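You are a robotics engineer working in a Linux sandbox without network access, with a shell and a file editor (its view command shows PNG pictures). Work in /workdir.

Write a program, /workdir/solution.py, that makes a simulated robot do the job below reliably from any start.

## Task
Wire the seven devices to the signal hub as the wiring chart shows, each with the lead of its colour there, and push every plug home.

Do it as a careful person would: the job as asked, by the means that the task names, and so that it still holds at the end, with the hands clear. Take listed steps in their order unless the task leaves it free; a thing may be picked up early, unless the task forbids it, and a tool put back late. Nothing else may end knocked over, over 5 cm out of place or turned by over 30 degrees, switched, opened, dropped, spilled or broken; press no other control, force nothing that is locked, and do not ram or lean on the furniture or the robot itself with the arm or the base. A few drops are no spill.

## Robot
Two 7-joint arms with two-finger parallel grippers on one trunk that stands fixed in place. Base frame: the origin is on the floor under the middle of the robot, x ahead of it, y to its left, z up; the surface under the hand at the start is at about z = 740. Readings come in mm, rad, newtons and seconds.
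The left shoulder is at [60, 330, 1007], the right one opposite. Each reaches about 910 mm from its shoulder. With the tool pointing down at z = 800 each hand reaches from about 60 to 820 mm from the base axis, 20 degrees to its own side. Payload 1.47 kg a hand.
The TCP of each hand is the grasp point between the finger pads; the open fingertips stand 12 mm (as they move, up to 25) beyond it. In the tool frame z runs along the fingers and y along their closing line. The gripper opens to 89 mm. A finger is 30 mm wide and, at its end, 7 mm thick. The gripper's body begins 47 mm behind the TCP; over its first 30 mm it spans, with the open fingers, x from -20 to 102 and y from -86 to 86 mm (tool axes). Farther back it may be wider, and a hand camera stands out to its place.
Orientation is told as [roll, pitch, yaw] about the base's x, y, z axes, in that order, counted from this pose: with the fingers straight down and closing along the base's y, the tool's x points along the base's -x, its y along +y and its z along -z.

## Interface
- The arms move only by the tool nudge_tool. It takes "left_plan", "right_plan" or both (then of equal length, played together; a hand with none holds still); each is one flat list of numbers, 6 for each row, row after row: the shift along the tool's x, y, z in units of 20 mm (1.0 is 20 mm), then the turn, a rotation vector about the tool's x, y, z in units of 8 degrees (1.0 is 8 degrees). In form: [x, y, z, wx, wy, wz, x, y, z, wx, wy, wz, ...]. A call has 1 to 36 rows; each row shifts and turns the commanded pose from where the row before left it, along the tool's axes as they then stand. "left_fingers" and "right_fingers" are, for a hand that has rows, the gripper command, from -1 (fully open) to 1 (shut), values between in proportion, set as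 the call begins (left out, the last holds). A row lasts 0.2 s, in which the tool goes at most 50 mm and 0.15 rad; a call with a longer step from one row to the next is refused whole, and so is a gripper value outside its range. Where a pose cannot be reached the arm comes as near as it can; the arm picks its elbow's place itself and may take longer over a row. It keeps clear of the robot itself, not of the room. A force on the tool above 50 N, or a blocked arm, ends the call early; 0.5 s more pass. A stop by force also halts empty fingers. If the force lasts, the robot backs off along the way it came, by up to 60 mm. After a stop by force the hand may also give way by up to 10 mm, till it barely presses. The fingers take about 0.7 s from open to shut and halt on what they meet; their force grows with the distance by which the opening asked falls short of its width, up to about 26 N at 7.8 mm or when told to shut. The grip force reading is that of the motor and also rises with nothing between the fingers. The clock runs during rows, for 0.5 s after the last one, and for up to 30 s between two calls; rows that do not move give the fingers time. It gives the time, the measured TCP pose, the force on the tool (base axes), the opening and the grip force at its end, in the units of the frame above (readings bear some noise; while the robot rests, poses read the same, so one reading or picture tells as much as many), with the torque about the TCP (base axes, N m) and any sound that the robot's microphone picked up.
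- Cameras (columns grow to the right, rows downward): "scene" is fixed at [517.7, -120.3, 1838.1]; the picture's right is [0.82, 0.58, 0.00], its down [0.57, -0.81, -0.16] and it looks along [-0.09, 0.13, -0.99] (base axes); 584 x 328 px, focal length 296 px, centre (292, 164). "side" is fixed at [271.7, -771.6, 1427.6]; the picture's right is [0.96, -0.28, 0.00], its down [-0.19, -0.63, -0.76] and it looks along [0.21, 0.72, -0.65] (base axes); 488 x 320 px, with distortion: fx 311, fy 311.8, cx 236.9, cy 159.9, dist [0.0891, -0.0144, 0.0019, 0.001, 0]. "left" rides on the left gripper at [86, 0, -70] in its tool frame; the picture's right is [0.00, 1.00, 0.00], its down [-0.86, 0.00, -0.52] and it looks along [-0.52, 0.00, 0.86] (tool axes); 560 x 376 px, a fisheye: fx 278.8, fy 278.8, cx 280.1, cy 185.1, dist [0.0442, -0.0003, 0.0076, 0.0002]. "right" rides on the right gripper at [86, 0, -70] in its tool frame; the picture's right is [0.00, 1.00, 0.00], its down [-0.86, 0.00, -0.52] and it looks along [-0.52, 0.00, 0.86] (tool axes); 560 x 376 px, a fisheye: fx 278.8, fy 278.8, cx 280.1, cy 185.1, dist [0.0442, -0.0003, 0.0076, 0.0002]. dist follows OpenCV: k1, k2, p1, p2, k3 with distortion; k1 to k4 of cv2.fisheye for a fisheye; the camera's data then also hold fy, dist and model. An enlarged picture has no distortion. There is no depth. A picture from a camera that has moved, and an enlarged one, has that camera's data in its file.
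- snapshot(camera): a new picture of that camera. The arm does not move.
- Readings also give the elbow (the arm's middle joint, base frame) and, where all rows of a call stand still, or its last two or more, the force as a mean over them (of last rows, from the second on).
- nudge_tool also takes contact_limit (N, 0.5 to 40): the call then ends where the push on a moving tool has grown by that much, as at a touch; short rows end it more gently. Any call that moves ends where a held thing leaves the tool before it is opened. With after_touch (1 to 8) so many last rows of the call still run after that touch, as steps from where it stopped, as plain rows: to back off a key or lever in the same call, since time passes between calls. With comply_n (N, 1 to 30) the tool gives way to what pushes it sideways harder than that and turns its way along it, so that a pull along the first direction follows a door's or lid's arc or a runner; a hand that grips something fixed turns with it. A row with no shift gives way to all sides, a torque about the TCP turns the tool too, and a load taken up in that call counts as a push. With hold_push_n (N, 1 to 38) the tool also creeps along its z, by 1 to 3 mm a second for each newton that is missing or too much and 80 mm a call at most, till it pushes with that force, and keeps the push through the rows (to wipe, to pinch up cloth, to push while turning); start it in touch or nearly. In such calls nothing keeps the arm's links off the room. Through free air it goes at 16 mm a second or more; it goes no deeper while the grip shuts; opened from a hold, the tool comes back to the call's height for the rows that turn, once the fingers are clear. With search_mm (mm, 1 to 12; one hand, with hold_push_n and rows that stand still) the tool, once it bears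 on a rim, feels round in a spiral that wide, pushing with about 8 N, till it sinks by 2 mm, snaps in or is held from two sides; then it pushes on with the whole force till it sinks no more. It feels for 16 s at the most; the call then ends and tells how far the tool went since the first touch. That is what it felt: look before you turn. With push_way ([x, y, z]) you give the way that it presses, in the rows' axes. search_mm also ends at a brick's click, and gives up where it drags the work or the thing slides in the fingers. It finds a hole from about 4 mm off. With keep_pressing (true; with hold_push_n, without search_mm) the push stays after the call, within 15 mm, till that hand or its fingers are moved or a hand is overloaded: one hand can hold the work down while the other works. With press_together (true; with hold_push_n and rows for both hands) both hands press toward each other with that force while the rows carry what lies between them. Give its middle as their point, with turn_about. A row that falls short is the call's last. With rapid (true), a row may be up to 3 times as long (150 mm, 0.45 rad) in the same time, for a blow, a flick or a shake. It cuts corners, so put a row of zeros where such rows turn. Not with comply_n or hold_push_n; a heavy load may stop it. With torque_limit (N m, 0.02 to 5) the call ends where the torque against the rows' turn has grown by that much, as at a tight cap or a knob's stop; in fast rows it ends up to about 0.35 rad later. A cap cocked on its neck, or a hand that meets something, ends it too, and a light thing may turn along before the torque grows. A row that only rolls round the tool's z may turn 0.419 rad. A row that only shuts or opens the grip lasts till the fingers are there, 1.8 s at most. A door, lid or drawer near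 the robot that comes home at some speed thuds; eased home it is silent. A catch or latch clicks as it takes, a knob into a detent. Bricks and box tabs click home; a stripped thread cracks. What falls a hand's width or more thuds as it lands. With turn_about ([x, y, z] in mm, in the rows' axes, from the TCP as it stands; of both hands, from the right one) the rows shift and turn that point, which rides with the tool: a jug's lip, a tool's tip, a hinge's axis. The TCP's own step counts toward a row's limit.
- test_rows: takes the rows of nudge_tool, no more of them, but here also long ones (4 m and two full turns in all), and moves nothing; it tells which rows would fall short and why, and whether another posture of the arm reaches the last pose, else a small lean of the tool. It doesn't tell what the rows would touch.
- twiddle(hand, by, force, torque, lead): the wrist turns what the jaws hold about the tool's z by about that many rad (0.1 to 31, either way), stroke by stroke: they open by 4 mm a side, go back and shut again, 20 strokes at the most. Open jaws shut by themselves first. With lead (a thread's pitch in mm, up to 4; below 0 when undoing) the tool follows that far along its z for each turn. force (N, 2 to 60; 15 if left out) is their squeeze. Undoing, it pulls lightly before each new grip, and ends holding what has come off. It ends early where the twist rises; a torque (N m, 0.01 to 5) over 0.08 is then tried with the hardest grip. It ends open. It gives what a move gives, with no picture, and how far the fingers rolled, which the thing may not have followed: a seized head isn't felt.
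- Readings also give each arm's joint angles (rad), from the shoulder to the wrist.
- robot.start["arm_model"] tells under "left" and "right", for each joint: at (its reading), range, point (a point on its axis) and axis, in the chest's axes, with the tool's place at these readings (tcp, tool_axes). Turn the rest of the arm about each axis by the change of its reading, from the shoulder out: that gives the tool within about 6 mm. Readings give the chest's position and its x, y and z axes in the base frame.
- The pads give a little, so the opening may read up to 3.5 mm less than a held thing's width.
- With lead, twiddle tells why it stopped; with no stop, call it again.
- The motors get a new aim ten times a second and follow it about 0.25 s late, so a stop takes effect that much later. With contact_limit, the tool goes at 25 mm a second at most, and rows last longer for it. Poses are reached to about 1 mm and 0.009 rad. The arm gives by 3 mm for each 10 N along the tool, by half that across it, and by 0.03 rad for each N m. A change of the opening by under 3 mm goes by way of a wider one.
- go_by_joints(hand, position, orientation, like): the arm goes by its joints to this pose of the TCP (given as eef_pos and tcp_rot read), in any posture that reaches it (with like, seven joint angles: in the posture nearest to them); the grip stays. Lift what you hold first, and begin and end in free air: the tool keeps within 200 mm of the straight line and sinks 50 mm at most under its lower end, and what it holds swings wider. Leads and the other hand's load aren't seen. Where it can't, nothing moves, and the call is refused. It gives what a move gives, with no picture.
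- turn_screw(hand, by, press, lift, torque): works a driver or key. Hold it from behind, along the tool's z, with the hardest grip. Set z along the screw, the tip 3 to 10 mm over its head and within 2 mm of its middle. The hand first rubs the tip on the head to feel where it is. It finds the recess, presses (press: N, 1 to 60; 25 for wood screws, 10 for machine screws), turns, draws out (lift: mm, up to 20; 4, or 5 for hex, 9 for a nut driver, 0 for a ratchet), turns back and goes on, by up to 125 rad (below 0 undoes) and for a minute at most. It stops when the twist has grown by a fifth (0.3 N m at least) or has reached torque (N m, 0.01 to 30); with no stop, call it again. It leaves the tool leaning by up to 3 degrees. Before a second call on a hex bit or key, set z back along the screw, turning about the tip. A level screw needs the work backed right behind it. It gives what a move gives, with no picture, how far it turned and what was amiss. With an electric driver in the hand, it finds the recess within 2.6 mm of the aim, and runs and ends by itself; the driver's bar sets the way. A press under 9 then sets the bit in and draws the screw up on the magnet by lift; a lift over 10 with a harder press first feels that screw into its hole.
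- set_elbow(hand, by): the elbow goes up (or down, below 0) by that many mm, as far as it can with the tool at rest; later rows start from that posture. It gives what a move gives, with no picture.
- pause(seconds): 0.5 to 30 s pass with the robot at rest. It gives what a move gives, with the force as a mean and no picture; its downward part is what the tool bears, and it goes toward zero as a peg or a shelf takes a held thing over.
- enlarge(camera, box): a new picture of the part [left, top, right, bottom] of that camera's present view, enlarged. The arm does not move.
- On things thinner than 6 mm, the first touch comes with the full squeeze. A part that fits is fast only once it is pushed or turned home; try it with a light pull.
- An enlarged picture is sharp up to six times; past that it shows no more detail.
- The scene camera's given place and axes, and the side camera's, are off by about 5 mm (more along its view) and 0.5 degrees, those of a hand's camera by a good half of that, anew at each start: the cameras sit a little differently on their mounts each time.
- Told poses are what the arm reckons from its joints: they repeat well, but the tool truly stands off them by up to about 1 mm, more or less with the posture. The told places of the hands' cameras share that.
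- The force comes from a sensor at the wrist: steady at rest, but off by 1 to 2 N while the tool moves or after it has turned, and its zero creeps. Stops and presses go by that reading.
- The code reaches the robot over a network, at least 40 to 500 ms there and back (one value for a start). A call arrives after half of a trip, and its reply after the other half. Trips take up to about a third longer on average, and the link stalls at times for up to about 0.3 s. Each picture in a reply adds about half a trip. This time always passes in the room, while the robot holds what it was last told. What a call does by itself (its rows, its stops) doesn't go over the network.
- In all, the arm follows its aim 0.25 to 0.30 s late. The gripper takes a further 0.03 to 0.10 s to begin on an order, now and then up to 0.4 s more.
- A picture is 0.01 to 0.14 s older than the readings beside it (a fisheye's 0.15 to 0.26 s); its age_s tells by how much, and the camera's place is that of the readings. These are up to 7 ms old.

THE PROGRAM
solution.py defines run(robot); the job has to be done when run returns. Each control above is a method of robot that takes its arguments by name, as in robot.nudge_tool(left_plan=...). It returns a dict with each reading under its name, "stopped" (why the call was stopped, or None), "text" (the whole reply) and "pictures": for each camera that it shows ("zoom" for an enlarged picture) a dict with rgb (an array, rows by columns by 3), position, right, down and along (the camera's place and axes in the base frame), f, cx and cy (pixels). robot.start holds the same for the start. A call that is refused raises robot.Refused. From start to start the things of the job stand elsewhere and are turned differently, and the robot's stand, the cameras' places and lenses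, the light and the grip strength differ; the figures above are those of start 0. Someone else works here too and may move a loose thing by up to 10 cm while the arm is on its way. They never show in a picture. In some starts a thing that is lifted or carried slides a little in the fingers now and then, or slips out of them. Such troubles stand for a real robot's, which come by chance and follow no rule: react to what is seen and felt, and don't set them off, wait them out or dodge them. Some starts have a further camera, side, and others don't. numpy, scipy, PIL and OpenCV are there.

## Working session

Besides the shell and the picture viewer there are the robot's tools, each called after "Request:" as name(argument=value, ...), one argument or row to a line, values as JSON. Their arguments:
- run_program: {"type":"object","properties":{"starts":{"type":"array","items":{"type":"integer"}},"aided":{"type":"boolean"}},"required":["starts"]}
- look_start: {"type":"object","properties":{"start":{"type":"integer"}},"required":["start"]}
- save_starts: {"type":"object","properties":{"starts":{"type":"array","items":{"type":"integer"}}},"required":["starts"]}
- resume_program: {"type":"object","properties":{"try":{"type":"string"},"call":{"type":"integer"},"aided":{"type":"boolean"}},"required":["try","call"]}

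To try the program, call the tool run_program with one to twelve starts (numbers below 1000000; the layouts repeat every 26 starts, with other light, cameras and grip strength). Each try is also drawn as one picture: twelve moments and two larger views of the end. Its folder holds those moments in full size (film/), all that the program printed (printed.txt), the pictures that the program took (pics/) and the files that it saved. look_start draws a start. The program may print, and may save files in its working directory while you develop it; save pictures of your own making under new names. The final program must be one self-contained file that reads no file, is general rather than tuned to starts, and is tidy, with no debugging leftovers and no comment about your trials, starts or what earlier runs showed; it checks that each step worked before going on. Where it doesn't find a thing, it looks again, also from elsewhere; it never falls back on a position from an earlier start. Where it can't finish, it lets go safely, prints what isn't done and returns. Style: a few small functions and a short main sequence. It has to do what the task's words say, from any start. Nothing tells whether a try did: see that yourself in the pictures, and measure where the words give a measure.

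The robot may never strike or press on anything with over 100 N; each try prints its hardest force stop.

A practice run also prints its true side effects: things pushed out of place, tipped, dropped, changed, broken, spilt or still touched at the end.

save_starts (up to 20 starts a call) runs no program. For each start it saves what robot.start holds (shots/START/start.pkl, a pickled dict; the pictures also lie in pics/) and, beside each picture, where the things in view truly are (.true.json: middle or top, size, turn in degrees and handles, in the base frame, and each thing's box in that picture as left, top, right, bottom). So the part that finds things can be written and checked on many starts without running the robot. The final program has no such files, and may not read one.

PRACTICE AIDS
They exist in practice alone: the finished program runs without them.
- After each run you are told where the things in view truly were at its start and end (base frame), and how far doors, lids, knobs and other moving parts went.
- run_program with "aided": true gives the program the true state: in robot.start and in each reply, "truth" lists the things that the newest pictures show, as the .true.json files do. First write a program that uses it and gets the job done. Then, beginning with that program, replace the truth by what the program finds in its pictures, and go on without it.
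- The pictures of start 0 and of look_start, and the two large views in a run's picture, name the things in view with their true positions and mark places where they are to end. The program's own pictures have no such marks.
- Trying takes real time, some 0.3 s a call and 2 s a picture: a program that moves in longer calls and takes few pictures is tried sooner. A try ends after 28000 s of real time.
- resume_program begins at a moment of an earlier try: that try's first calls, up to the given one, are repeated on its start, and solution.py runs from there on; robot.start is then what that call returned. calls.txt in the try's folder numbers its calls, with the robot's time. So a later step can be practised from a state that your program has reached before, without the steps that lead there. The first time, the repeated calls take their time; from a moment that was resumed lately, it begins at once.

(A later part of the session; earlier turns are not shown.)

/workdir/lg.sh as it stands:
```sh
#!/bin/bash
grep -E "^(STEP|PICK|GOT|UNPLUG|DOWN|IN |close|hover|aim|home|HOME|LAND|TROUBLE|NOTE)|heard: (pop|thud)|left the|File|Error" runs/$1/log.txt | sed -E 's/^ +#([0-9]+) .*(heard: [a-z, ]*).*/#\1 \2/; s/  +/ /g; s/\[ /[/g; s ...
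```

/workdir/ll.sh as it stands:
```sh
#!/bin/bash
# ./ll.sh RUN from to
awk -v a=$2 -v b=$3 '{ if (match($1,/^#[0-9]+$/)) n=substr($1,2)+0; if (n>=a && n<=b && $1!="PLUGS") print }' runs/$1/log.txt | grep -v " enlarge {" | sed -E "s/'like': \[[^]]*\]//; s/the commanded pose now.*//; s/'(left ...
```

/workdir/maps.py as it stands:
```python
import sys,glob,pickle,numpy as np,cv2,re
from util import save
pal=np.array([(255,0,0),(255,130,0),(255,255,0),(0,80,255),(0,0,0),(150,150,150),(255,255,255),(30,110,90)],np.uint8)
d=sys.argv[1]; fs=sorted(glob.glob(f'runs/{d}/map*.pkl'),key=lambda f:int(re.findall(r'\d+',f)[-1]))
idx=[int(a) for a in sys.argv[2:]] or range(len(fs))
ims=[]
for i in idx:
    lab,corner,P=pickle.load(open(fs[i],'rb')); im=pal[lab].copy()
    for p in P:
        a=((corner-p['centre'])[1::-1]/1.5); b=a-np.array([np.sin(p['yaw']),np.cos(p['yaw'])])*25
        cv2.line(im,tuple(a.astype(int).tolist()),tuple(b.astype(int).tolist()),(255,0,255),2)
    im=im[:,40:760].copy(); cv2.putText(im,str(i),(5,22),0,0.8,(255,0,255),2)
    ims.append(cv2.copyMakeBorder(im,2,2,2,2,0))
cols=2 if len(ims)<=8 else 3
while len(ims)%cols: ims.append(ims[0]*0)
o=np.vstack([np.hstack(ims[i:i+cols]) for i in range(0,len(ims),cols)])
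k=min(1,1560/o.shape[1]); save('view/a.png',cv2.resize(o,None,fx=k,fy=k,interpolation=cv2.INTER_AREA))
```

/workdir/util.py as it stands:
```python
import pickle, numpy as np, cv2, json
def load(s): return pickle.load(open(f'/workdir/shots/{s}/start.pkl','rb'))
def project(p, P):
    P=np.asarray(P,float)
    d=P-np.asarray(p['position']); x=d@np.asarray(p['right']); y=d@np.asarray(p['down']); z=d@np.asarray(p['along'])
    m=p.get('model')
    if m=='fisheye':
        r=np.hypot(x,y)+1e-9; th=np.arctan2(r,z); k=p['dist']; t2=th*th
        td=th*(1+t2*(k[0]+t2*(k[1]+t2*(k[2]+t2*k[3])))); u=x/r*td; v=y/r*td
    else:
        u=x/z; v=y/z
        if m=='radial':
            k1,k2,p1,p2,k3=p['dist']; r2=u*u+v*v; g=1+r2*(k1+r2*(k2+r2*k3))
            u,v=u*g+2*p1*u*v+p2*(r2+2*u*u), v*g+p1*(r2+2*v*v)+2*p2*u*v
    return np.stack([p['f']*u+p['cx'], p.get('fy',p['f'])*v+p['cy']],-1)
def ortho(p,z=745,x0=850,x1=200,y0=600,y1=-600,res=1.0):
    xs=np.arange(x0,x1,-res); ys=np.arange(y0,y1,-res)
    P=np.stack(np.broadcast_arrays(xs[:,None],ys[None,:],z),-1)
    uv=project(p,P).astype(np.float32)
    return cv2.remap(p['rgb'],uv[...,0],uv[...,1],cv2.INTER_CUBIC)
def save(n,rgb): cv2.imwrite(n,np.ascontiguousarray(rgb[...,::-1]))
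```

Request:
run_program(
  starts=[45,46,47,48,49,50,51],
)

```text
start 45: the program ran to its end; ended at 702 s after 412 calls; force stops 0; side effects: none; picture: runs/026_start45/film.png
truly, at the start (base frame, mm): white lead middle [391.0, 351.0, 743.0]; white plug middle [525.0, 391.0, 747.0], turned -84.0 degrees; white plug middle [531.0, 338.0, 747.0], turned -84.0 degrees; orange lead middle [437.0, 273.0, 743.0]; orange plug middle [576.0, 280.0, 747.0], turned -98.0 degrees; orange plug middle [568.0, 226.0, 747.0], turned -98.0 degrees; black lead middle [396.0, 174.0, 743.0]; black plug middle [540.0, 175.0, 747.0], turned -93.0 degrees; black plug middle [520.0, 123.0, 747.0], turned -102.0 degrees; yellow lead middle [394.0, 87.0, 743.0]; yellow plug middle [527.0, 64.0, 747.0], turned -105.0 degrees; yellow plug middle [515.0, 10.0, 747.0], turned -116.0 degrees; grey lead middle [439.0, -108.0, 743.0]; grey plug middle [563.0, -45.0, 747.0], turned -74.0 degrees; grey plug middle [578.0, -97.0, 747.0], turned -74.0 degrees; blue lead middle [374.0, -237.0, 743.0]
truly, at the end (base frame, mm): white lead middle [487.0, -159.0, 756.0]; white plug middle [614.0, -59.0, 774.0], turned -90.0 degrees; white plug middle [614.0, -267.0, 774.0], turned -90.0 degrees; orange lead middle [500.0, 256.0, 759.0]; orange plug middle [614.0, 131.0, 774.0], turned -90.0 degrees; orange plug middle [614.0, 377.0, 775.0], turned 134.0 degrees; black lead middle [496.0, -19.0, 763.0]; black plug middle [614.0, -127.0, 774.0], turned 54.0 degrees; black plug middle [614.0, 93.0, 774.0], turned -89.0 degrees; yellow lead middle [493.0, 240.0, 769.0]; yellow plug middle [614.0, 169.0, 774.0], turned -90.0 degrees; yellow plug middle [614.0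, 307.0, 775.0], turned 162.0 degrees; grey lead middle [514.0, -181.0, 757.0]; grey plug middle [614.0, -336.0, 774.0], turned 37.0 degrees; grey plug middle [614.0, -21.0, 774.0], turned -88.0 degrees; blue lead middle [492.0, 145.0, 765.0]
Trying again: the fingers find no room
All seven leads are wired.

start 46: the program ran to its end; ended at 730 s after 390 calls; force stops 0; side effects: none; picture: runs/026_start46/film.png
truly, at the start (base frame, mm): white lead middle [435.0, 340.0, 743.0]; white plug middle [573.0, 361.0, 747.0], turned -92.0 degrees; white plug middle [571.0, 308.0, 747.0], turned -92.0 degrees; orange lead middle [464.0, 181.0, 743.0]; orange plug middle [591.0, 239.0, 747.0], turned -77.0 degrees; orange plug middle [604.0, 186.0, 747.0], turned -77.0 degrees; black lead middle [482.0, 41.0, 743.0]; black plug middle [615.0, 88.0, 747.0], turned -81.0 degrees; black plug middle [619.0, 34.0, 747.0], turned -89.0 degrees; yellow lead middle [473.0, -6.0, 745.0]; yellow plug middle [608.0, -9.0, 747.0], turned -99.0 degrees; yellow plug middle [604.0, -64.0, 747.0], turned -107.0 degrees; grey lead middle [459.0, -92.0, 743.0]; grey plug middle [597.0, -108.0, 747.0], turned -107.0 degrees; grey plug middle [583.0, -159.0, 747.0], turned -109.0 degrees; blue lead middle [460.0, -326.0, 744.0]
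truly, at the end (base frame, mm): white lead middle [537.0, -212.0, 755.0]; white plug middle [664.0, -109.0, 774.0], turned -90.0 degrees; white plug middle [664.0, -317.0, 774.0], turned -90.0 degrees; orange lead middle [555.0, 211.0, 761.0]; orange plug middle [664.0, 81.0, 774.0], turned -90.0 degrees; orange plug middle [664.0, 327.0, 774.0], turned 170.0 degrees; black lead middle [549.0, -69.0, 763.0]; black plug middle [664.0, -177.0, 775.0], turned 12.0 degrees; black plug middle [664.0, 43.0, 774.0], turned -90.0 degrees; yellow lead middle [543.0, 184.0, 768.0]; yellow plug middle [664.0, 119.0, 774.0], turned -90.0 degrees; yellow plug middle [664.0, 257.0, 774.0], turned -134.0 degrees; grey lead middle [564.0, -232.0, 757.0]; grey plug middle [664.0, -387.0, 774.0], turned 34.0 degrees; grey plug middle [664.0, -71.0, 774.0], turned -90.0 degrees; blue lead middle [534.0, 87.0, 759.0]
Trying again: the fingers find no room
All seven leads are wired.

start 47: the program ran to its end; ended at 687 s after 373 calls; force stops 0; side effects: none; picture: runs/026_start47/film.png
truly, at the start (base frame, mm): white lead middle [402.0, 278.0, 744.0]; white plug middle [525.0, 341.0, 747.0], turned -71.0 degrees; white plug middle [543.0, 290.0, 747.0], turned -78.0 degrees; orange lead middle [401.0, 228.0, 743.0]; orange plug middle [545.0, 225.0, 747.0], turned -99.0 degrees; orange plug middle [524.0, 173.0, 747.0], turned -100.0 degrees; black lead middle [489.0, 112.0, 743.0]; black plug middle [628.0, 101.0, 747.0], turned -106.0 degrees; black plug middle [614.0, 49.0, 747.0], turned -106.0 degrees; yellow lead middle [437.0, -52.0, 743.0]; yellow plug middle [565.0, 5.0, 747.0], turned -77.0 degrees; yellow plug middle [577.0, -48.0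, 747.0], turned -77.0 degrees; grey lead middle [468.0, -162.0, 743.0]; grey plug middle [591.0, -97.0, 747.0], turned -72.0 degrees; grey plug middle [608.0, -148.0, 747.0], turned -74.0 degrees; blue lead middle [460.0, -250.0, 744.0]
truly, at the end (base frame, mm): white lead middle [542.0, -218.0, 769.0]; white plug middle [664.0, -317.0, 774.0], turned 94.0 degrees; white plug middle [664.0, -109.0, 774.0], turned -90.0 degrees; orange lead middle [545.0, 203.0, 756.0]; orange plug middle [664.0, 81.0, 774.0], turned -90.0 degrees; orange plug middle [664.0, 327.0, 774.0], turned 90.0 degrees; black lead middle [538.0, -65.0, 754.0]; black plug middle [664.0, 43.0, 774.0], turned -90.0 degrees; black plug middle [664.0, -177.0, 774.0], turned -90.0 degrees; yellow lead middle [531.0, 183.0, 757.0]; yellow plug middle [664.0, 257.0, 775.0], turned -90.0 degrees; yellow plug middle [664.0, 119.0, 774.0], turned -90.0 degrees; grey lead middle [561.0, -231.0, 756.0]; grey plug middle [664.0, -387.0, 774.0], turned -104.0 degrees; grey plug middle [664.0, -71.0, 774.0], turned -90.0 degrees; blue lead middle [534.0, 93.0, 755.0]
All seven leads are wired.

start 48: the program ran to its end; ended at 1051 s after 486 calls; force stops 0; side effects: none; picture: runs/026_start48/film.png
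truly, at the start (base frame, mm): white lead middle [311.0, 214.0, 743.0]; white plug middle [442.0, 263.0, 747.0], turned -81.0 degrees; white plug middle [450.0, 210.0, 747.0], turned -81.0 degrees; orange lead middle [299.0, 137.0, 744.0]; orange plug middle [437.0, 158.0, 747.0], turned -92.0 degrees; orange plug middle [434.0, 104.0, 748.0], turned -92.0 degrees; black lead middle [344.0, 90.0, 743.0]; black plug middle [472.0, 33.0, 747.0], turned -125.0 degrees; black plug middle [440.0, -11.0, 747.0], turned -125.0 degrees; yellow lead middle [368.0, -103.0, 743.0]; yellow plug middle [503.0, -67.0, 747.0], turned -86.0 degrees; yellow plug middle [506.0, -121.0, 747.0], turned -86.0 degrees; grey lead middle [274.0, -132.0, 742.0]; grey plug middle [407.0, -89.0, 747.0], turned -83.0 degrees; grey plug middle [413.0, -143.0, 747.0], turned -83.0 degrees; blue lead middle [365.0, -352.0, 743.0]
truly, at the end (base frame, mm): white lead middle [451.0, -265.0, 765.0]; white plug middle [563.0, -366.0, 775.0], turned -91.0 degrees; white plug middle [564.0, -159.0, 774.0], turned -90.0 degrees; orange lead middle [451.0, 159.0, 764.0]; orange plug middle [564.0, 31.0, 774.0], turned -90.0 degrees; orange plug middle [564.0, 277.0, 774.0], turned 135.0 degrees; black lead middle [455.0, -102.0, 766.0]; black plug middle [564.0, -7.0, 774.0], turned -90.0 degrees; black plug middle [564.0, -227.0, 774.0], turned 177.0 degrees; yellow lead middle [431.0, 140.0, 756.0]; yellow plug middle [564.0, 207.0, 774.0], turned -90.0 degrees; yellow plug middle [564.0, 69.0, 774.0], turned -90.0 degrees; grey lead middle [456.0, -278.0, 756.0]; grey plug middle [564.0, -121.0, 774.0], turned -90.0 degrees; grey plug middle [564.0, -437.0, 774.0], turned -90.0 degrees; blue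 lead middle [434.0, 42.0, 756.0]
Trying again: the fingers find no room
All seven leads are wired.

start 49: the program ran to its end; ended at 1471 s after 818 calls; force stops 0; side effects: none; picture: runs/026_start49/film.png
truly, at the start (base frame, mm): white lead middle [432.0, 205.0, 746.0]; white plug middle [561.0, 263.0, 747.0], turned -75.0 degrees; white plug middle [568.0, 213.0, 748.0], turned -78.0 degrees; orange lead middle [467.0, 180.0, 744.0]; orange plug middle [605.0, 171.0, 747.0], turned -99.0 degrees; orange plug middle [593.0, 120.0, 747.0], turned -109.0 degrees; black lead middle [478.0, 96.0, 743.0]; black plug middle [606.0, 48.0, 747.0], turned -123.0 degrees; black plug middle [582.0, -1.0, 747.0], turned -123.0 degrees; yellow lead middle [457.0, -100.0, 743.0]; yellow plug middle [593.0, -68.0, 747.0], turned -88.0 degrees; yellow plug middle [594.0, -120.0, 747.0], turned -92.0 degrees; grey lead middle [478.0, -164.0, 744.0]; grey plug middle [618.0, -167.0, 747.0], turned -95.0 degrees; grey plug middle [605.0, -216.0, 747.0], turned -106.0 degrees; blue lead middle [408.0, -288.0, 743.0]
truly, at the end (base frame, mm): white lead middle [616.0, -267.0, 766.0]; white plug middle [663.0, -160.0, 774.0], turned -88.0 degrees; white plug middle [662.0, -367.0, 774.0], turned -89.0 degrees; orange lead middle [557.0, 149.0, 772.0]; orange plug middle [664.0, 31.0, 774.0], turned -90.0 degrees; orange plug middle [664.0, 277.0, 774.0], turned 85.0 degrees; black lead middle [539.0, -117.0, 753.0]; black plug middle [664.0, -7.0, 774.0], turned -90.0 degrees; black plug middle [664.0, -227.0, 774.0], turned -90.0 degrees; yellow lead middle [546.0, 128.0, 771.0]; yellow plug middle [664.0, 207.0, 774.0], turned 78.0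 degrees; yellow plug middle [664.0, 69.0, 774.0], turned -91.0 degrees; grey lead middle [556.0, -282.0, 755.0]; grey plug middle [664.0, -121.0, 774.0], turned -89.0 degrees; grey plug middle [664.0, -437.0, 774.0], turned -90.0 degrees; blue lead middle [534.0, 46.0, 761.0]
Trying again: the right hand did not arrive (out of reach)
Trying again: the right hand did not arrive (out of reach)
Trying again: the white lead is not where it was seen
Trying again: the lead is caught or has slipped
Trying again: the right hand has no proper hold
Trying again: the white plug cannot be gripped as it lies
Trying again: the white plug cannot be gripped as it lies
All seven leads are wired.

start 50: the program ran to its end; ended at 633 s after 354 calls; force stops 0; side effects: none; picture: runs/026_start50/film.png
truly, at the start (base frame, mm): white lead middle [324.0, 374.0, 743.0]; white plug middle [463.0, 389.0, 747.0], turned -95.0 degrees; white plug middle [458.0, 335.0, 747.0], turned -95.0 degrees; orange lead middle [283.0, 167.0, 743.0]; orange plug middle [420.0, 195.0, 747.0], turned -89.0 degrees; orange plug middle [421.0, 141.0, 747.0], turned -89.0 degrees; black lead middle [310.0, 62.0, 744.0]; black plug middle [449.0, 78.0, 747.0], turned -95.0 degrees; black plug middle [444.0, 24.0, 747.0], turned -95.0 degrees; yellow lead middle [397.0, 72.0, 743.0]; yellow plug middle [535.0, 90.0, 747.0], turned -94.0 degrees; yellow plug middle [532.0, 36.0, 747.0], turned -94.0 degrees; grey lead middle [368.0, -82.0, 743.0]; grey plug middle [506.0, -61.0, 747.0], turned -92.0 degrees; grey plug middle [504.0, -115.0, 747.0], turned -92.0 degrees; blue lead middle [360.0, -164.0, 743.0]
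truly, at the end (base frame, mm): white lead middle [437.0, -162.0, 754.0]; white plug middle [564.0, -59.0, 774.0], turned -90.0 degrees; white plug middle [564.0, -267.0, 774.0], turned -90.0 degrees; orange lead middle [454.0, 260.0, 760.0]; orange plug middle [564.0, 131.0, 774.0], turned -90.0 degrees; orange plug middle [564.0, 377.0, 774.0], turned 176.0 degrees; black lead middle [456.0, -22.0, 765.0]; black plug middle [564.0, -127.0, 774.0], turned 14.0 degrees; black plug middle [564.0, 93.0, 774.0], turned -90.0 degrees; yellow lead middle [442.0, 239.0, 774.0]; yellow plug middle [564.0, 169.0, 774.0], turned -90.0 degrees; yellow plug middle [564.0, 307.0, 774.0], turned 176.0 degrees; grey lead middle [461.0, -182.0, 757.0]; grey plug middle [564.0, -337.0, 774.0], turned 88.0 degrees; grey plug middle [564.0, -21.0, 774.0], turned -90.0 degrees; blue lead middle [450.0, 144.0, 757.0]
All seven leads are wired.

start 51: the program ran to its end; ended at 798 s after 411 calls; force stops 0; side effects: none; picture: runs/026_start51/film.png
truly, at the start (base frame, mm): white lead middle [385.0, 287.0, 743.0]; white plug middle [517.0, 334.0, 747.0], turned -82.0 degrees; white plug middle [525.0, 280.0, 747.0], turned -82.0 degrees; orange lead middle [318.0, 82.0, 744.0]; orange plug middle [427.0, 168.0, 747.0], turned -62.0 degrees; orange plug middle [452.0, 121.0, 747.0], turned -64.0 degrees; black lead middle [385.0, 16.0, 744.0]; black plug middle [523.0, 36.0, 747.0], turned -92.0 degrees; black plug middle [521.0, -18.0, 747.0], turned -92.0 degrees; yellow lead middle [381.0, -105.0, 743.0]; yellow plug middle [516.0, -71.0, 747.0], turned -87.0 degrees; yellow plug middle [519.0, -125.0, 747.0], turned -87.0 degrees; grey lead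 middle [382.0, -208.0, 743.0]; grey plug middle [515.0, -165.0, 747.0], turned -83.0 degrees; grey plug middle [522.0, -218.0, 747.0], turned -83.0 degrees; blue lead middle [370.0, -334.0, 743.0]
truly, at the end (base frame, mm): white lead middle [459.0, -260.0, 773.0]; white plug middle [564.0, -159.0, 774.0], turned -90.0 degrees; white plug middle [563.0, -367.0, 775.0], turned 99.0 degrees; orange lead middle [451.0, 158.0, 763.0]; orange plug middle [564.0, 31.0, 774.0], turned -90.0 degrees; orange plug middle [564.0, 277.0, 774.0], turned 130.0 degrees; black lead middle [447.0, -128.0, 760.0]; black plug middle [564.0, -227.0, 774.0], turned 90.0 degrees; black plug middle [564.0, -7.0, 774.0], turned -90.0 degrees; yellow lead middle [431.0, 138.0, 757.0]; yellow plug middle [564.0, 207.0, 775.0], turned -90.0 degrees; yellow plug middle [564.0, 69.0, 775.0], turned -90.0 degrees; grey lead middle [456.0, -279.0, 756.0]; grey plug middle [564.0, -121.0, 774.0], turned -90.0 degrees; grey plug middle [564.0, -437.0, 774.0], turned -90.0 degrees; blue lead middle [434.0, 40.0, 758.0]
Trying again: the fingers find no room
All seven leads are wired.
```

```bash
cd /workdir; ./lg.sh 026_start49; for s in 45 46 48 51; do echo "== $s"; ./lg.sh 026_start$s | grep -E -A1 "TROUBLE|HOME|UNPLUG|cable" | cut -c1-420; done; grep -E "^(fine|HOME) white" runs/026_start{48,49,51}/log.txt
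```

```text
STEP 0#18|PICK l black [602 47] -30|hover [600 47] -33 0 0.69 0.0|GOT 15.4 |LAND [505 -112]|aim [1.5 -0.6 -3.7] [-0.4 1.4] 0.57|IN -9.0
 1#42|UNPLUG r black -9.0|#55 heard: pop|GOT 15.4 |LAND [490 -232]|aim [1.5 0.1 -0.5] [0.4 2.5] 0.64|IN -9.0
 2#67|HOME orange 273.0 0.11 inf|HOME yellow 203.0 0.1 2.2|HOME blue 134.0 0.13 inf|HOME red -84.0 0.13 inf|HOME grey -121.0 0.12 inf|HOME white -159.0 0.11 inf|HOME black -227.0 0.09 inf|HOME yellow 67.0 0.14 inf|HOME orange 29.0 0.12 inf|HOME blue -47.0 0.12 inf|HOME red -84.0 0.12 inf|HOME red -298.0 0.11 inf|HOME white -367.0 0.08 inf|HOME grey -437.0 0.11 inf|PICK r black [488 -283] -60|hover [485 -281] -60 -7 0.65 0.4|GOT 15.4 |aim [3.2 0.1 -0.1] [0.3 -0.6] 0.55|IN -227.0
 3#105|PICK l orange [600 169] -7|hover [599 169] -9 0 0.7 0.0|GOT 15.4 |LAND [475 258]|aim [1.3 -0.8 -2.4] [-0.2 0.5] 0.61|IN 29.0
 4#129|PICK l orange [477 194] 60|hover [477 196] 62 0 0.64 0.0|GOT 15.4 |aim [3.9 -0.8 -3.4] [0.1 0.4] 0.59|IN 273.0
 5#150|PICK r yellow [590 -119] 7|hover [588 -118] 4 1 0.69 0.0|GOT 15.4 |LAND [460 -22]|aim [3.2 0.2 -2.9] [-0 0.3] 0.63|IN 67.0
 6#174|PICK l yellow [545 7] -7|hover [541 8] -4 0 0.7 0.0|GOT 15.4 |aim [2.2 -0.6 -3] [-0.9 0.7] 0.62|IN 203.0
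 7#195|PICK r blue [527 -329] -7|hover [526 -330] -9 1 0.69 0.0|GOT 14.7 |LAND [475 48]|aim [2.1 -0.1 -2.5] [0 -0.3] 0.63|IN -47.0
 8#219|PICK l blue [476 19] -7|hover [473 19] -10 0 0.68 0.0|GOT 15.4 |aim [1.4 -0.8 -2.4] [-0.1 0.3] 0.6|IN 134.0
 9#240|PICK r red [563 -389] -15|hover [562 -387] -11 1 0.69 0.0|GOT 15.4 |LAND [505 -292]|aim [1.4 -0.1 -2.7] [-0.1 0.5] 0.61|IN -84.0
 10#264|PICK r red [549 -298] -38|hover [547 -296] -39 1 0.7 0.0|GOT 14.7 |aim [2.9 0 -2.3] [-0.3 0.6] 0.64|IN -298.0
 11#285|PICK r grey [620 -172] -7|hover [614 -166] 353 0 0.65 0.2|GOT 15.4 |LAND [490 -342]|aim [1.2 0.3 -1.7] [-0.1 0.1] 0.6|IN -121.0
 12#309|PICK r grey [477 -341] -45|hover [474 -339] -45 0 0.64 0.1|GOT 14.7 |aim [1.8 0.3 -1.8] [0.1 -0.1] 0.61|IN -437.0
 13#330|PICK r white [413 253] 105|TROUBLE the right hand did not arrive (out of reach)
 14#341|PICK r white [438 245] 90|TROUBLE the right hand did not arrive (out of reach)
 15#352|PICK cable l white [449 160] -60|TROUBLE the white lead is not where it was seen
 16#364|PICK cable l white [440 187] -82|GOT 3.5 97|DOWN [446 170] from z 1066|TROUBLE the lead is caught or has slipped
 17#384|PICK r white [461 226] 38|hover [462 229] 37 -2 0.66 1.0|GOT 17.6 |LAND [475 -382]|aim [0.8 0 -2.5] [0.4 0.4] 0.34| #408 t768 r rows2 {'hold_push_n': 17.0, 'search_mm': 5} at [661.9, -160.5, 801.0] [-0.007, -0.136, 0.012] F[-0.5, -0.2, 0.1] op0.0 J[-0.63, 1.47, 1.5|TROUBLE the right hand has no proper hold
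 18#415|PICK r white [557 -347] 38|hover [556 -347] 42 -1 0.63 1.0|GOT 15.4 |LAND [460 -382]|aim [0.6 -0 -2.4] [0.3 3.7] 0.55|IN -159.0
 19#439|PICK r white [506 -335] 38|hover [508 -334] 33 -1 0.69 2.3|TROUBLE the white plug cannot be gripped as it lies
 20#451|UNPLUG r white -159.0|#464 heard: pop|GOT 14.7 |LAND [490 -382]|aim [0.2 0 -1.8] [0.2 1.9] 0.58|IN -159.0
 21#476|HOME orange 273.0 0.6 3.4|HOME orange 29.0 0.57 2.0|HOME white -367.0 0.07 inf|PICK r white [543 -335] -112|hover [541 -336] -114 9 0.61 2.4|TROUBLE the white plug cannot be gripped as it lies
 22#505|UNPLUG r white -159.0|#518 heard: pop|GOT 15.4 |LAND [475 -382]|aim [1.8 -0.3 -1.4] [-0 0.2] 0.6|IN -159.0
 23#530|HOME orange 273.0 0.6 3.4|HOME orange 29.0 0.56 2.0|HOME white -367.0 0.07 inf|PICK r white [486 -329] 60|hover [485 -329] 67 0 0.56 1.1|GOT 15.4 -293|aim [0.5 -0.2 -0.9] [-0.5 -8.3] 0.31|IN -367.0
 24#570|HOME orange 273.0 0.6 3.4|HOME white -159.0 0.52 1.0|HOME orange 29.0 0.57 2.0|NOTE press l orange 273.0|HOME orange 273.0 0.53 3.6|NOTE press l orange 29.0|HOME orange 29.0 0.53 1.8|NOTE press r white -159.0|HOME white -159.0 0.48 1.2
 25#614|HOME red -298.0 0.46 inf|UNPLUG r red -298.0|#637 heard: pop|DOWN [500 -422] from z 900|#643 heard: pop, thud|#643 heard: pop, thud
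 26#645|HOME red -84.0 0.12 inf|HOME white -159.0 0.53 1.0|HOME red -84.0 0.14 inf|HOME red -298.0 0.1 inf|PICK r red [351 -484] -112|hover [351 -481] -109 1 0.66 1.4|GOT 17.6 -109|LAND [460 -212]|aim [0.6 -0.2 -1.7] [0.1 1.9] 0.62|IN -84.0
 27#686|UNPLUG r red -84.0|HOME red -84.0 0.52 0.9|#699 heard: pop|GOT 17.9 |LAND [460 -312]|aim [1.4 -0.2 -1.4] [0.6 1.4] 0.61|IN -84.0
 28#711|HOME white -159.0 0.53 0.8|HOME red -298.0 0.24 inf|UNPLUG r red -84.0|HOME red -84.0 0.52 0.7|#741 heard: pop|GOT 17.6 |LAND [460 -312]|aim [1.4 0 -1.3] [1 0.4] 0.6|IN -84.0
 29#753|HOME yellow 203.0 0.54 0.7|HOME white -159.0 0.52 0.8|HOME red -298.0 0.18 inf|PICK r red [456 -250] 15|hover [454 -251] 15 0 0.7 0.0|GOT 14.7 |aim [2.1 -0.3 -2.7] [0.1 -0.5] 0.56|aim [2.2 0 -3] [0.2 -2.2] 0.6|IN -298.0
 30#798|HOME white -159.0 0.53 0.9|
== 45
 3#87|PICK r grey [525 -209] 0|hover [520 -209] 3 1 0.66 1.9|TROUBLE the fingers find no room
 4#103|UNPLUG r grey -22.0|#116 heard: pop|GOT 15.1 |LAND [488 -120]|aim [0.7 0.4 -0.6] [0 1.2] 0.63|IN -22.0
 5#128|HOME yellow 307.0 0.12 1.8|HOME blue 237.0 0.15 inf|HOME red 16.0 0.14 inf|HOME white -59.0 0.1 inf|HOME black -127.0 0.08 inf|HOME yellow 170.0 0.14 inf|HOME black 93.0 0.13 1.7|HOME blue 55.0 0.12 inf|HOME red 16.0 0.19 inf|HOME red -198.0 0.12 inf|HOME white -267.0 0.08 inf|HOME grey -337.0 0.11 inf|PICK r grey [516 -160] -38|hover [514 -158] -36 1 0.67 0.2|GOT 14.8 |aim [2.6 0.3 -2.7] [-0.1 -0.4] 0.61|IN -
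 6#166|PICK l yellow [526 64] -15|hover [523 65] -15 1 0.7 0.0|GOT 15.1 |LAND [503 260]|aim [2.4 0.5 -2] [-0.3 0.5] 0.62|IN 170.0
== 46
 10#243|PICK r red [495 -367] -105|hover [493 -365] -108 0 0.69 0.5|TROUBLE the fingers find no room
 11#259|PICK l white [571 363] 0|hover [568 362] -2 1 0.67 0.4|GOT 15.1 |LAND [462 -140]|DOWN [457 -140] from z 1000
== 48
 5#132|UNPLUG l yellow 70.0|#145 heard: pop|GOT 15.1 |LAND [378 261]|aim [1 0.8 -0.5] [-0.5 0.2] 0.65|IN 70.0
 6#157|HOME yellow 207.0 0.1 1.8|HOME blue 137.0 0.14 inf|HOME red -82.0 0.11 inf|HOME grey -120.0 0.13 inf|HOME black -226.0 0.09 inf|HOME black -6.0 0.11 2.0|HOME blue -45.0 0.12 inf|HOME red -82.0 0.13 inf|HOME red -296.0 0.1 inf|HOME grey -436.0 0.1 inf|PICK l yellow [375 236] 45|hover [375 236] 41 0 0.67 0.0|GOT 14.8 |aim [3.6 0.9 -2] [-0.1 0.6] 0.65|IN 207.0
 7#195|PICK r red [480 -403] 22|hover [476 -404] 26 1 0.71 0.0|GOT 15.1 |LAND [363 -279]|aim [2.2 -0.1 -2.4] [0.4 0.4] 0.64|IN -82.0
 8#219|PICK r red [382 -237] 7|hover [377 -238] 6 6 0.67 0.6|TROUBLE the fingers find no room
 9#235|UNPLUG r red -82.0|#248 heard: pop|GOT 15.1 |LAND [363 -299]|aim [1.2 0 -1.8] [0.1 0.4] 0.65|IN -82.0
 10#260|HOME blue 137.0 0.13 inf|HOME grey -120.0 0.11 inf|HOME black -226.0 0.08 inf|HOME black -6.0 0.11 1.7|HOME blue -45.0 0.12 inf|HOME red -296.0 0.11 inf|HOME grey -436.0 0.1 inf|PICK r red [343 -246] -60|hover [342 -246] -56 0 0.63 0.1|GOT 15.1 |aim [2.8 -0 -1.9] [0.2 0.4] 0.64|IN -296.0
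 11#298|PICK r grey [448 -61] 15|hover [446 -61] 16 1 0.68 0.3|GOT 15.1 |LAND [378 -349]|aim [1.5 0.1 -2.2] [0.5 -0.5] 0.62|IN -120.0
--
 17#440|HOME blue -45.0 0.54 1.0|NOTE press r blue -45.0|HOME blue -45.0 0.52 1.0
 18#466|HOME blue -45.0 0.55 0.7|
== 51
 1#42|PICK r black [506 -192] -22|hover [507 -193] -20 0 0.67 1.3|TROUBLE the fingers find no room
 2#58|UNPLUG r black -6.0|#71 heard: pop|GOT 15.1 |LAND [393 -228]|aim [2 1 -1.5] [0.3 -0.2] 0.61|IN -6.0
 3#83|HOME orange 279.0 0.13 inf|HOME yellow 208.0 0.11 1.9|HOME blue 138.0 0.14 inf|HOME red -81.0 0.12 inf|HOME grey -119.0 0.11 inf|HOME white -158.0 0.1 inf|HOME black -226.0 0.09 inf|HOME yellow 70.0 0.16 inf|HOME orange 32.0 0.13 inf|HOME blue -44.0 0.12 inf|HOME red -81.0 0.12 inf|HOME red -295.0 0.1 inf|HOME white -365.0 0.08 inf|HOME grey -435.0 0.11 inf|PICK r black [379 -254] -68|hover [378 -256] -67 1 0.6
 4#121|PICK l orange [434 166] 75|hover [433 165] 74 0 0.65 0.0|GOT 15.1 |LAND [363 202]|aim [1.1 0 -2.4] [-0.3 0.8] 0.63|IN 32.0
runs/026_start48/log.txt:fine white -158.0 0.54 -0.1
runs/026_start48/log.txt:fine white -366.0 0.53 -1.1
runs/026_start48/log.txt:fine white -158.0 0.53 -0.2
runs/026_start48/log.txt:fine white -366.0 0.53 -1.0
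runs/026_start48/log.txt:fine white -158.0 0.54 -0.2
runs/026_start48/log.txt:fine white -366.0 0.55 -0.0
runs/026_start48/log.txt:fine white -158.0 0.54 -0.1
runs/026_start48/log.txt:fine white -366.0 0.55 -0.0
runs/026_start49/log.txt:HOME white -159.0 0.11 inf
runs/026_start49/log.txt:HOME white -367.0 0.08 inf
runs/026_start49/log.txt:fine white -159.0 0.49 -0.3
runs/026_start49/log.txt:fine white -159.0 0.53 -0.1
runs/026_start49/log.txt:HOME white -367.0 0.07 inf
runs/026_start49/log.txt:fine white -159.0 0.49 -0.2
runs/026_start49/log.txt:fine white -159.0 0.52 0.2
runs/026_start49/log.txt:HOME white -367.0 0.07 inf
runs/026_start49/log.txt:HOME white -159.0 0.52 1.0
runs/026_start49/log.txt:fine white -367.0 0.53 -0.0
runs/026_start49/log.txt:HOME white -159.0 0.48 1.2
runs/026_start49/log.txt:fine white -159.0 0.52 -0.0
runs/026_start49/log.txt:fine white -367.0 0.52 -0.1
runs/026_start49/log.txt:HOME white -159.0 0.53 1.0
runs/026_start49/log.txt:fine white -367.0 0.52 -0.0
runs/026_start49/log.txt:HOME white -159.0 0.53 0.8
runs/026_start49/log.txt:fine white -367.0 0.52 0.1
runs/026_start49/log.txt:HOME white -159.0 0.52 0.8
runs/026_start49/log.txt:fine white -367.0 0.52 0.0
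runs/026_start49/log.txt:HOME white -159.0 0.53 0.9
runs/026_start49/log.txt:fine white -367.0 0.52 -0.1
runs/026_start51/log.txt:HOME white -158.0 0.1 inf
runs/026_start51/log.txt:HOME white -365.0 0.08 inf
runs/026_start51/log.txt:fine white -158.0 0.53 -0.3
runs/026_start51/log.txt:fine white -365.0 0.52 -0.1
```

View /workdir/runs/026_start49/film.png

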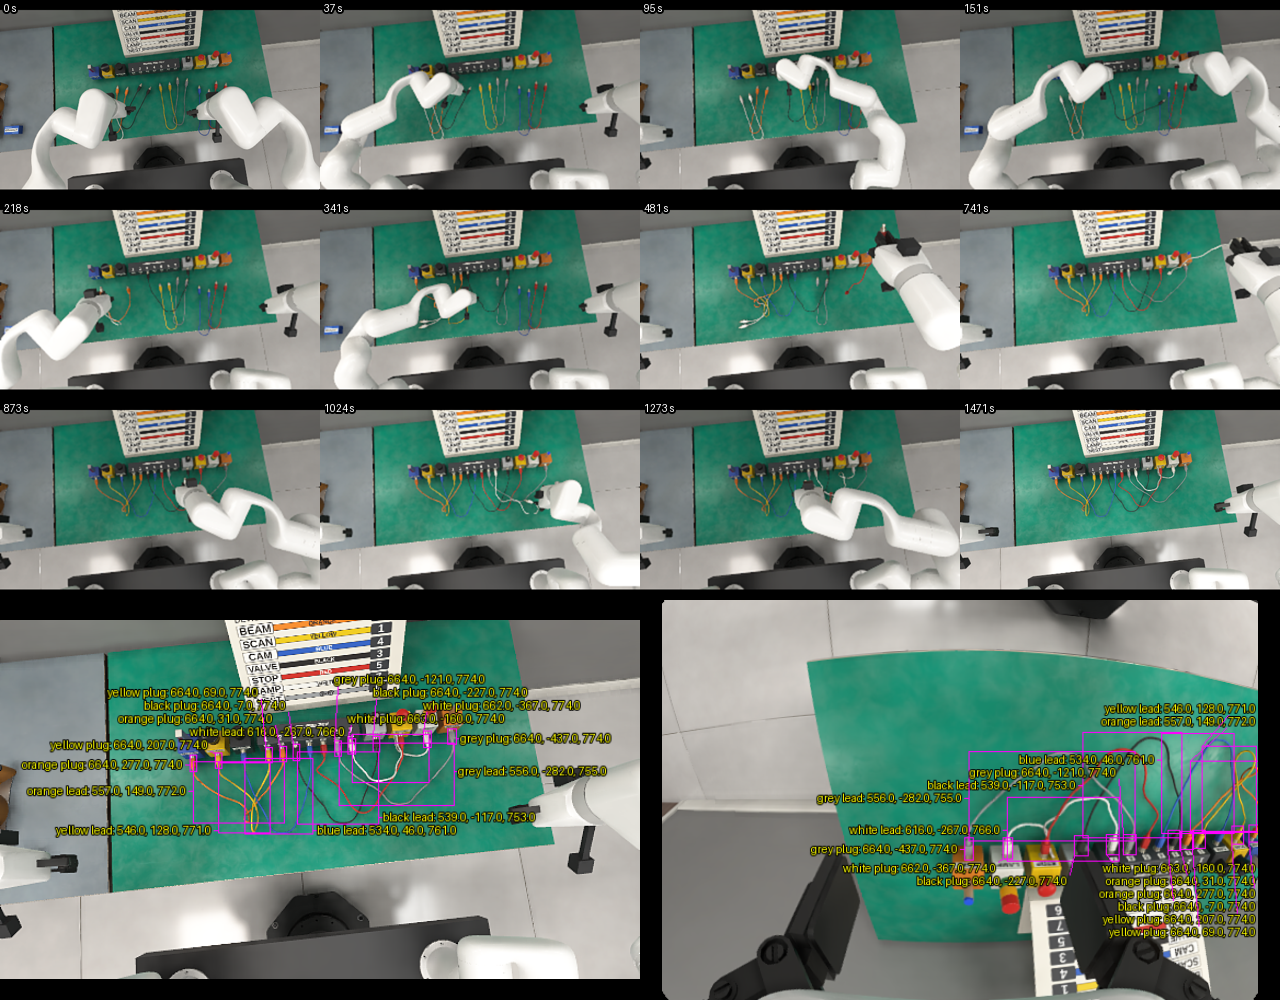

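```bash
cd /workdir && grep -B1 -E "^(fine|HOME) (white -367|white -159|red -298)" runs/026_start49/log.txt | grep -oE "#[0-9]+|^(fine|HOME).*" | paste - - | tail -22; ./ll.sh 026_start49 632 647 300; grep -B1 -E "^(fine|HOME) white -36" runs/026_start48/log.txt | grep -oE "#[0-9]+|^(fine|HOME).*" | paste - -
```

```text
#545	fine red -298.0 0.57 -0.2
#546	HOME white -367.0 0.07 inf
#577	HOME white -159.0 0.52 1.0
#585	fine red -298.0 0.42 -0.3
#586	fine white -367.0 0.53 -0.0
#607	HOME white -159.0 0.48 1.2
#621	fine white -159.0 0.52 -0.0
#629	HOME red -298.0 0.46 inf
#630	fine white -367.0 0.52 -0.1
#633	fine red -298.0 0.39 0.2
#652	HOME white -159.0 0.53 1.0
#660	HOME red -298.0 0.1 inf
#661	fine white -367.0 0.52 -0.0
#718	HOME white -159.0 0.53 0.8
#726	HOME red -298.0 0.24 inf
#727	fine white -367.0 0.52 0.1
#760	HOME white -159.0 0.52 0.8
#768	HOME red -298.0 0.18 inf
#769	fine white -367.0 0.52 0.0
#805	HOME white -159.0 0.53 0.9
#813	fine red -298.0 0.56 -0.3
#814	fine white -367.0 0.52 -0.1
   #632 t1145 l rows14 {} at [400.5, 450.5, 1099.7] [-0.002, 0.0, -0.002] F[0.2, -0.3, 0.0] op25.9 J[-1.58, 1.3, 2.36, 1.92, -0.95, 2.15, -2.5]  
   #632 t1145 r rows14 {} at [639.6, -297.5, 867.7] [0.0, -0.169, -0.007] F[-0.2, 0.1, 0.2] op25.9 J[-1.01, 1.02, 1.42, 1.82, -1.18, 1.18, -2.4]  
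fine red -298.0 0.39 0.2
   #634 t1147 r rows3 {} at [653.8, -296.3, 820.4] [0.0, -0.167, 0.004] F[0.1, 0.1, 0.0] op25.9 J[-0.94, 1.1, 1.33, 1.78, -1.26, 1.13, -2.39]  
   #635 t1149 r rows9 {'contact_limit': 4} at [654.5, -297.2, 796.0] [0.0, -0.169, -0.005] F[0.0, -0.4, 0.8] op25.9 J[-0.92, 1.12, 1.28, 1.78, -1.3, 1.09, -2.36]  
   #636 t1151 r rows2 {f: 1.0} at [654.6, -296.4, 795.5] [0.0, -0.169, -0.004] F[-0.3, 1.4, 0.0] op15.4 J[-0.92, 1.12, 1.28, 1.79, -1.3, 1.09, -2.37]  
   #637 t1153 r rows7 {} at [619.6, -297.0, 795.4] [0.0, -0.175, -0.004] F[0.1, 0.3, -0.2] op15.4 J[-1.02, 1.09, 1.31, 1.94, -1.32, 1.06, -2.31]  ['heard: pop']
   #638 t1154 r rows6 {} at [569.6, -296.2, 899.9] [0.004, -0.171, 0.004] F[0.3, 0.2, -0.6] op14.7 J[-1.26, 0.95, 1.61, 2.08, -1.12, 1.19, -2.35]  
DOWN [ 500. -422.] from z 900
   #639 t1157 r rows10 {} at [500.3, -421.6, 792.5] [-0.005, -0.164, -0.002] F[0.2, 0.0, -0.2] op14.7 J[-1.64, 1.08, 1.47, 2.35, -1.38, 1.04, -2.47]  
   #640 t1160 r rows8 {'contact_limit': 3} at [499.6, -422.2, 770.2] [0.004, -0.173, -0.004] F[0.2, -0.4, -0.3] op14.7 J[-1.62, 1.1, 1.4, 2.35, -1.44, 0.99, -2.45]  
   #641 t1161 r rows2 {f: 0.42} at [499.6, -422.2, 770.1] [0.004, -0.173, -0.004] F[-0.1, 0.2, -0.3] op26.2 J[-1.62, 1.1, 1.4, 2.35, -1.44, 0.99, -2.45]  
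   #642 t1162 r rows4 {} at [484.9, -421.8, 860.3] [0.004, -0.175, -0.004] F[-0.3, -0.2, -0.7] op26.2 J[-1.79, 1.04, 1.69, 2.38, -1.21, 1.12, -2.54]  
   #643 t1164 l rows6 {} at [400.1, 450.1, 1100.0] [-0.002, 0.0, -0.002] F[0.0, -0.4, 0.2] op25.9 J[-1.58, 1.3, 2.36, 1.92, -0.95, 2.15, -2.5]  ['heard: pop, thud']
   #643 t1164 r rows6 {} at [400.2, -450.7, 1100.0] [-0.002, -0.004, -0.002] F[-0.3, 0.0, 0.0] op25.9 J[-1.95, 0.96, 2.27, 1.98, -0.7, 1.82, -2.76]  ['heard: pop, thud']
   #644 t1165 l rows0 {'hand': 'left'} at [400.3, 450.4, 1099.8] [-0.002, 0.002, 0.0] F[0.1, -0.1, 0.0] op25.9 J[-1.64, 1.25, 2.34, 1.93, -0.91, 2.1, -2.53]  
   #645 t1166 r rows0 {'hand': 'right'} at [400.2, -449.7, 1099.8] [0.002, 0.0, 0.0] F[-0.1, 0.5, -0.3] op25.9 J[-1.64, 1.25, 2.34, 1.94, -0.91, 2.1, -2.53]  
STEP 26 call 645
   #646 t1169 l rows11 {f: 0.42, f: 0.42} at [619.3, 207.8, 940.3] [0.004, -0.3, -0.002] F[-0.1, -0.2, 0.0] op25.9 J[-0.94, 1.2, 1.74, 1.89, -1.42, 1.44, -2.14]  
   #646 t1169 r rows11 {f: 0.42, f: 0.42} at [619.5, -177.5, 939.9] [0.0, -0.3, 0.0] F[0.5, -0.6, 0.1] op25.9 J[-0.87, 1.17, 1.71, 1.86, -1.41, 1.43, -2.1]  
fine orange 273.0 0.58 0.2
#173	fine white -366.0 0.53 -1.1
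#276	fine white -366.0 0.53 -1.0
#456	fine white -366.0 0.55 -0.0
#482	fine white -366.0 0.55 -0.0
```

```bash
cd /workdir && cat > homeview2.py <<'E'
import sys, pickle, cv2, numpy as np
from util import save
ims=[]
for a in sys.argv[1:]:
    pic, pose, guess = pickle.load(open(f'runs/{a}.pkl','rb'))
    im=pic['rgb']; print(a, (pose[:3]-guess[:3]).round(1), np.degrees(pose[3:]).round(1))
    im=cv2.resize(im,(400,400),interpolation=cv2.INTER_AREA).copy(); cv2.putText(im,a,(3,14),0,0.45,(255,0,255),1); ims.append(im)
while len(ims)%3: ims.append(ims[0]*0)
save('view/a.png',np.vstack([np.hstack(ims[i:i+3]) for i in range(0,len(ims),3)]))
E
python3 homeview2.py 026_start49/home585 026_start49/home629 026_start49/home633 026_start49/home814 026_start49/home805 026_start49/home813 026_start48/home276 026_start48/home482 026_start49/home586; cp view/a.png view/b.png; python3 maps.py 026_start49 13 16 17 18 19 21 23 24 25
```

```text
026_start49/home585 [0.6 0.2 0.1] [0.1 2.2]
026_start49/home629 [ 0.1 -0.   0. ] [-0.7  1.7]
026_start49/home633 [ 0.3  0.9 -0.1] [-0.2  1. ]
026_start49/home814 [-1.5 -0.3  0. ] [0.6 2.4]
026_start49/home805 [ 0.1 -1.3 -0.1] [1.5 1.4]
026_start49/home813 [ 0.7  0.5 -0. ] [0.  1.2]
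026_start48/home276 [0.5 0.1 0. ] [-0.3  1.5]
026_start48/home482 [-0.1  0.8  0. ] [-1.1 -0.1]
026_start49/home586 [-1.3 -0.7 -0. ] [1.  1.7]
```

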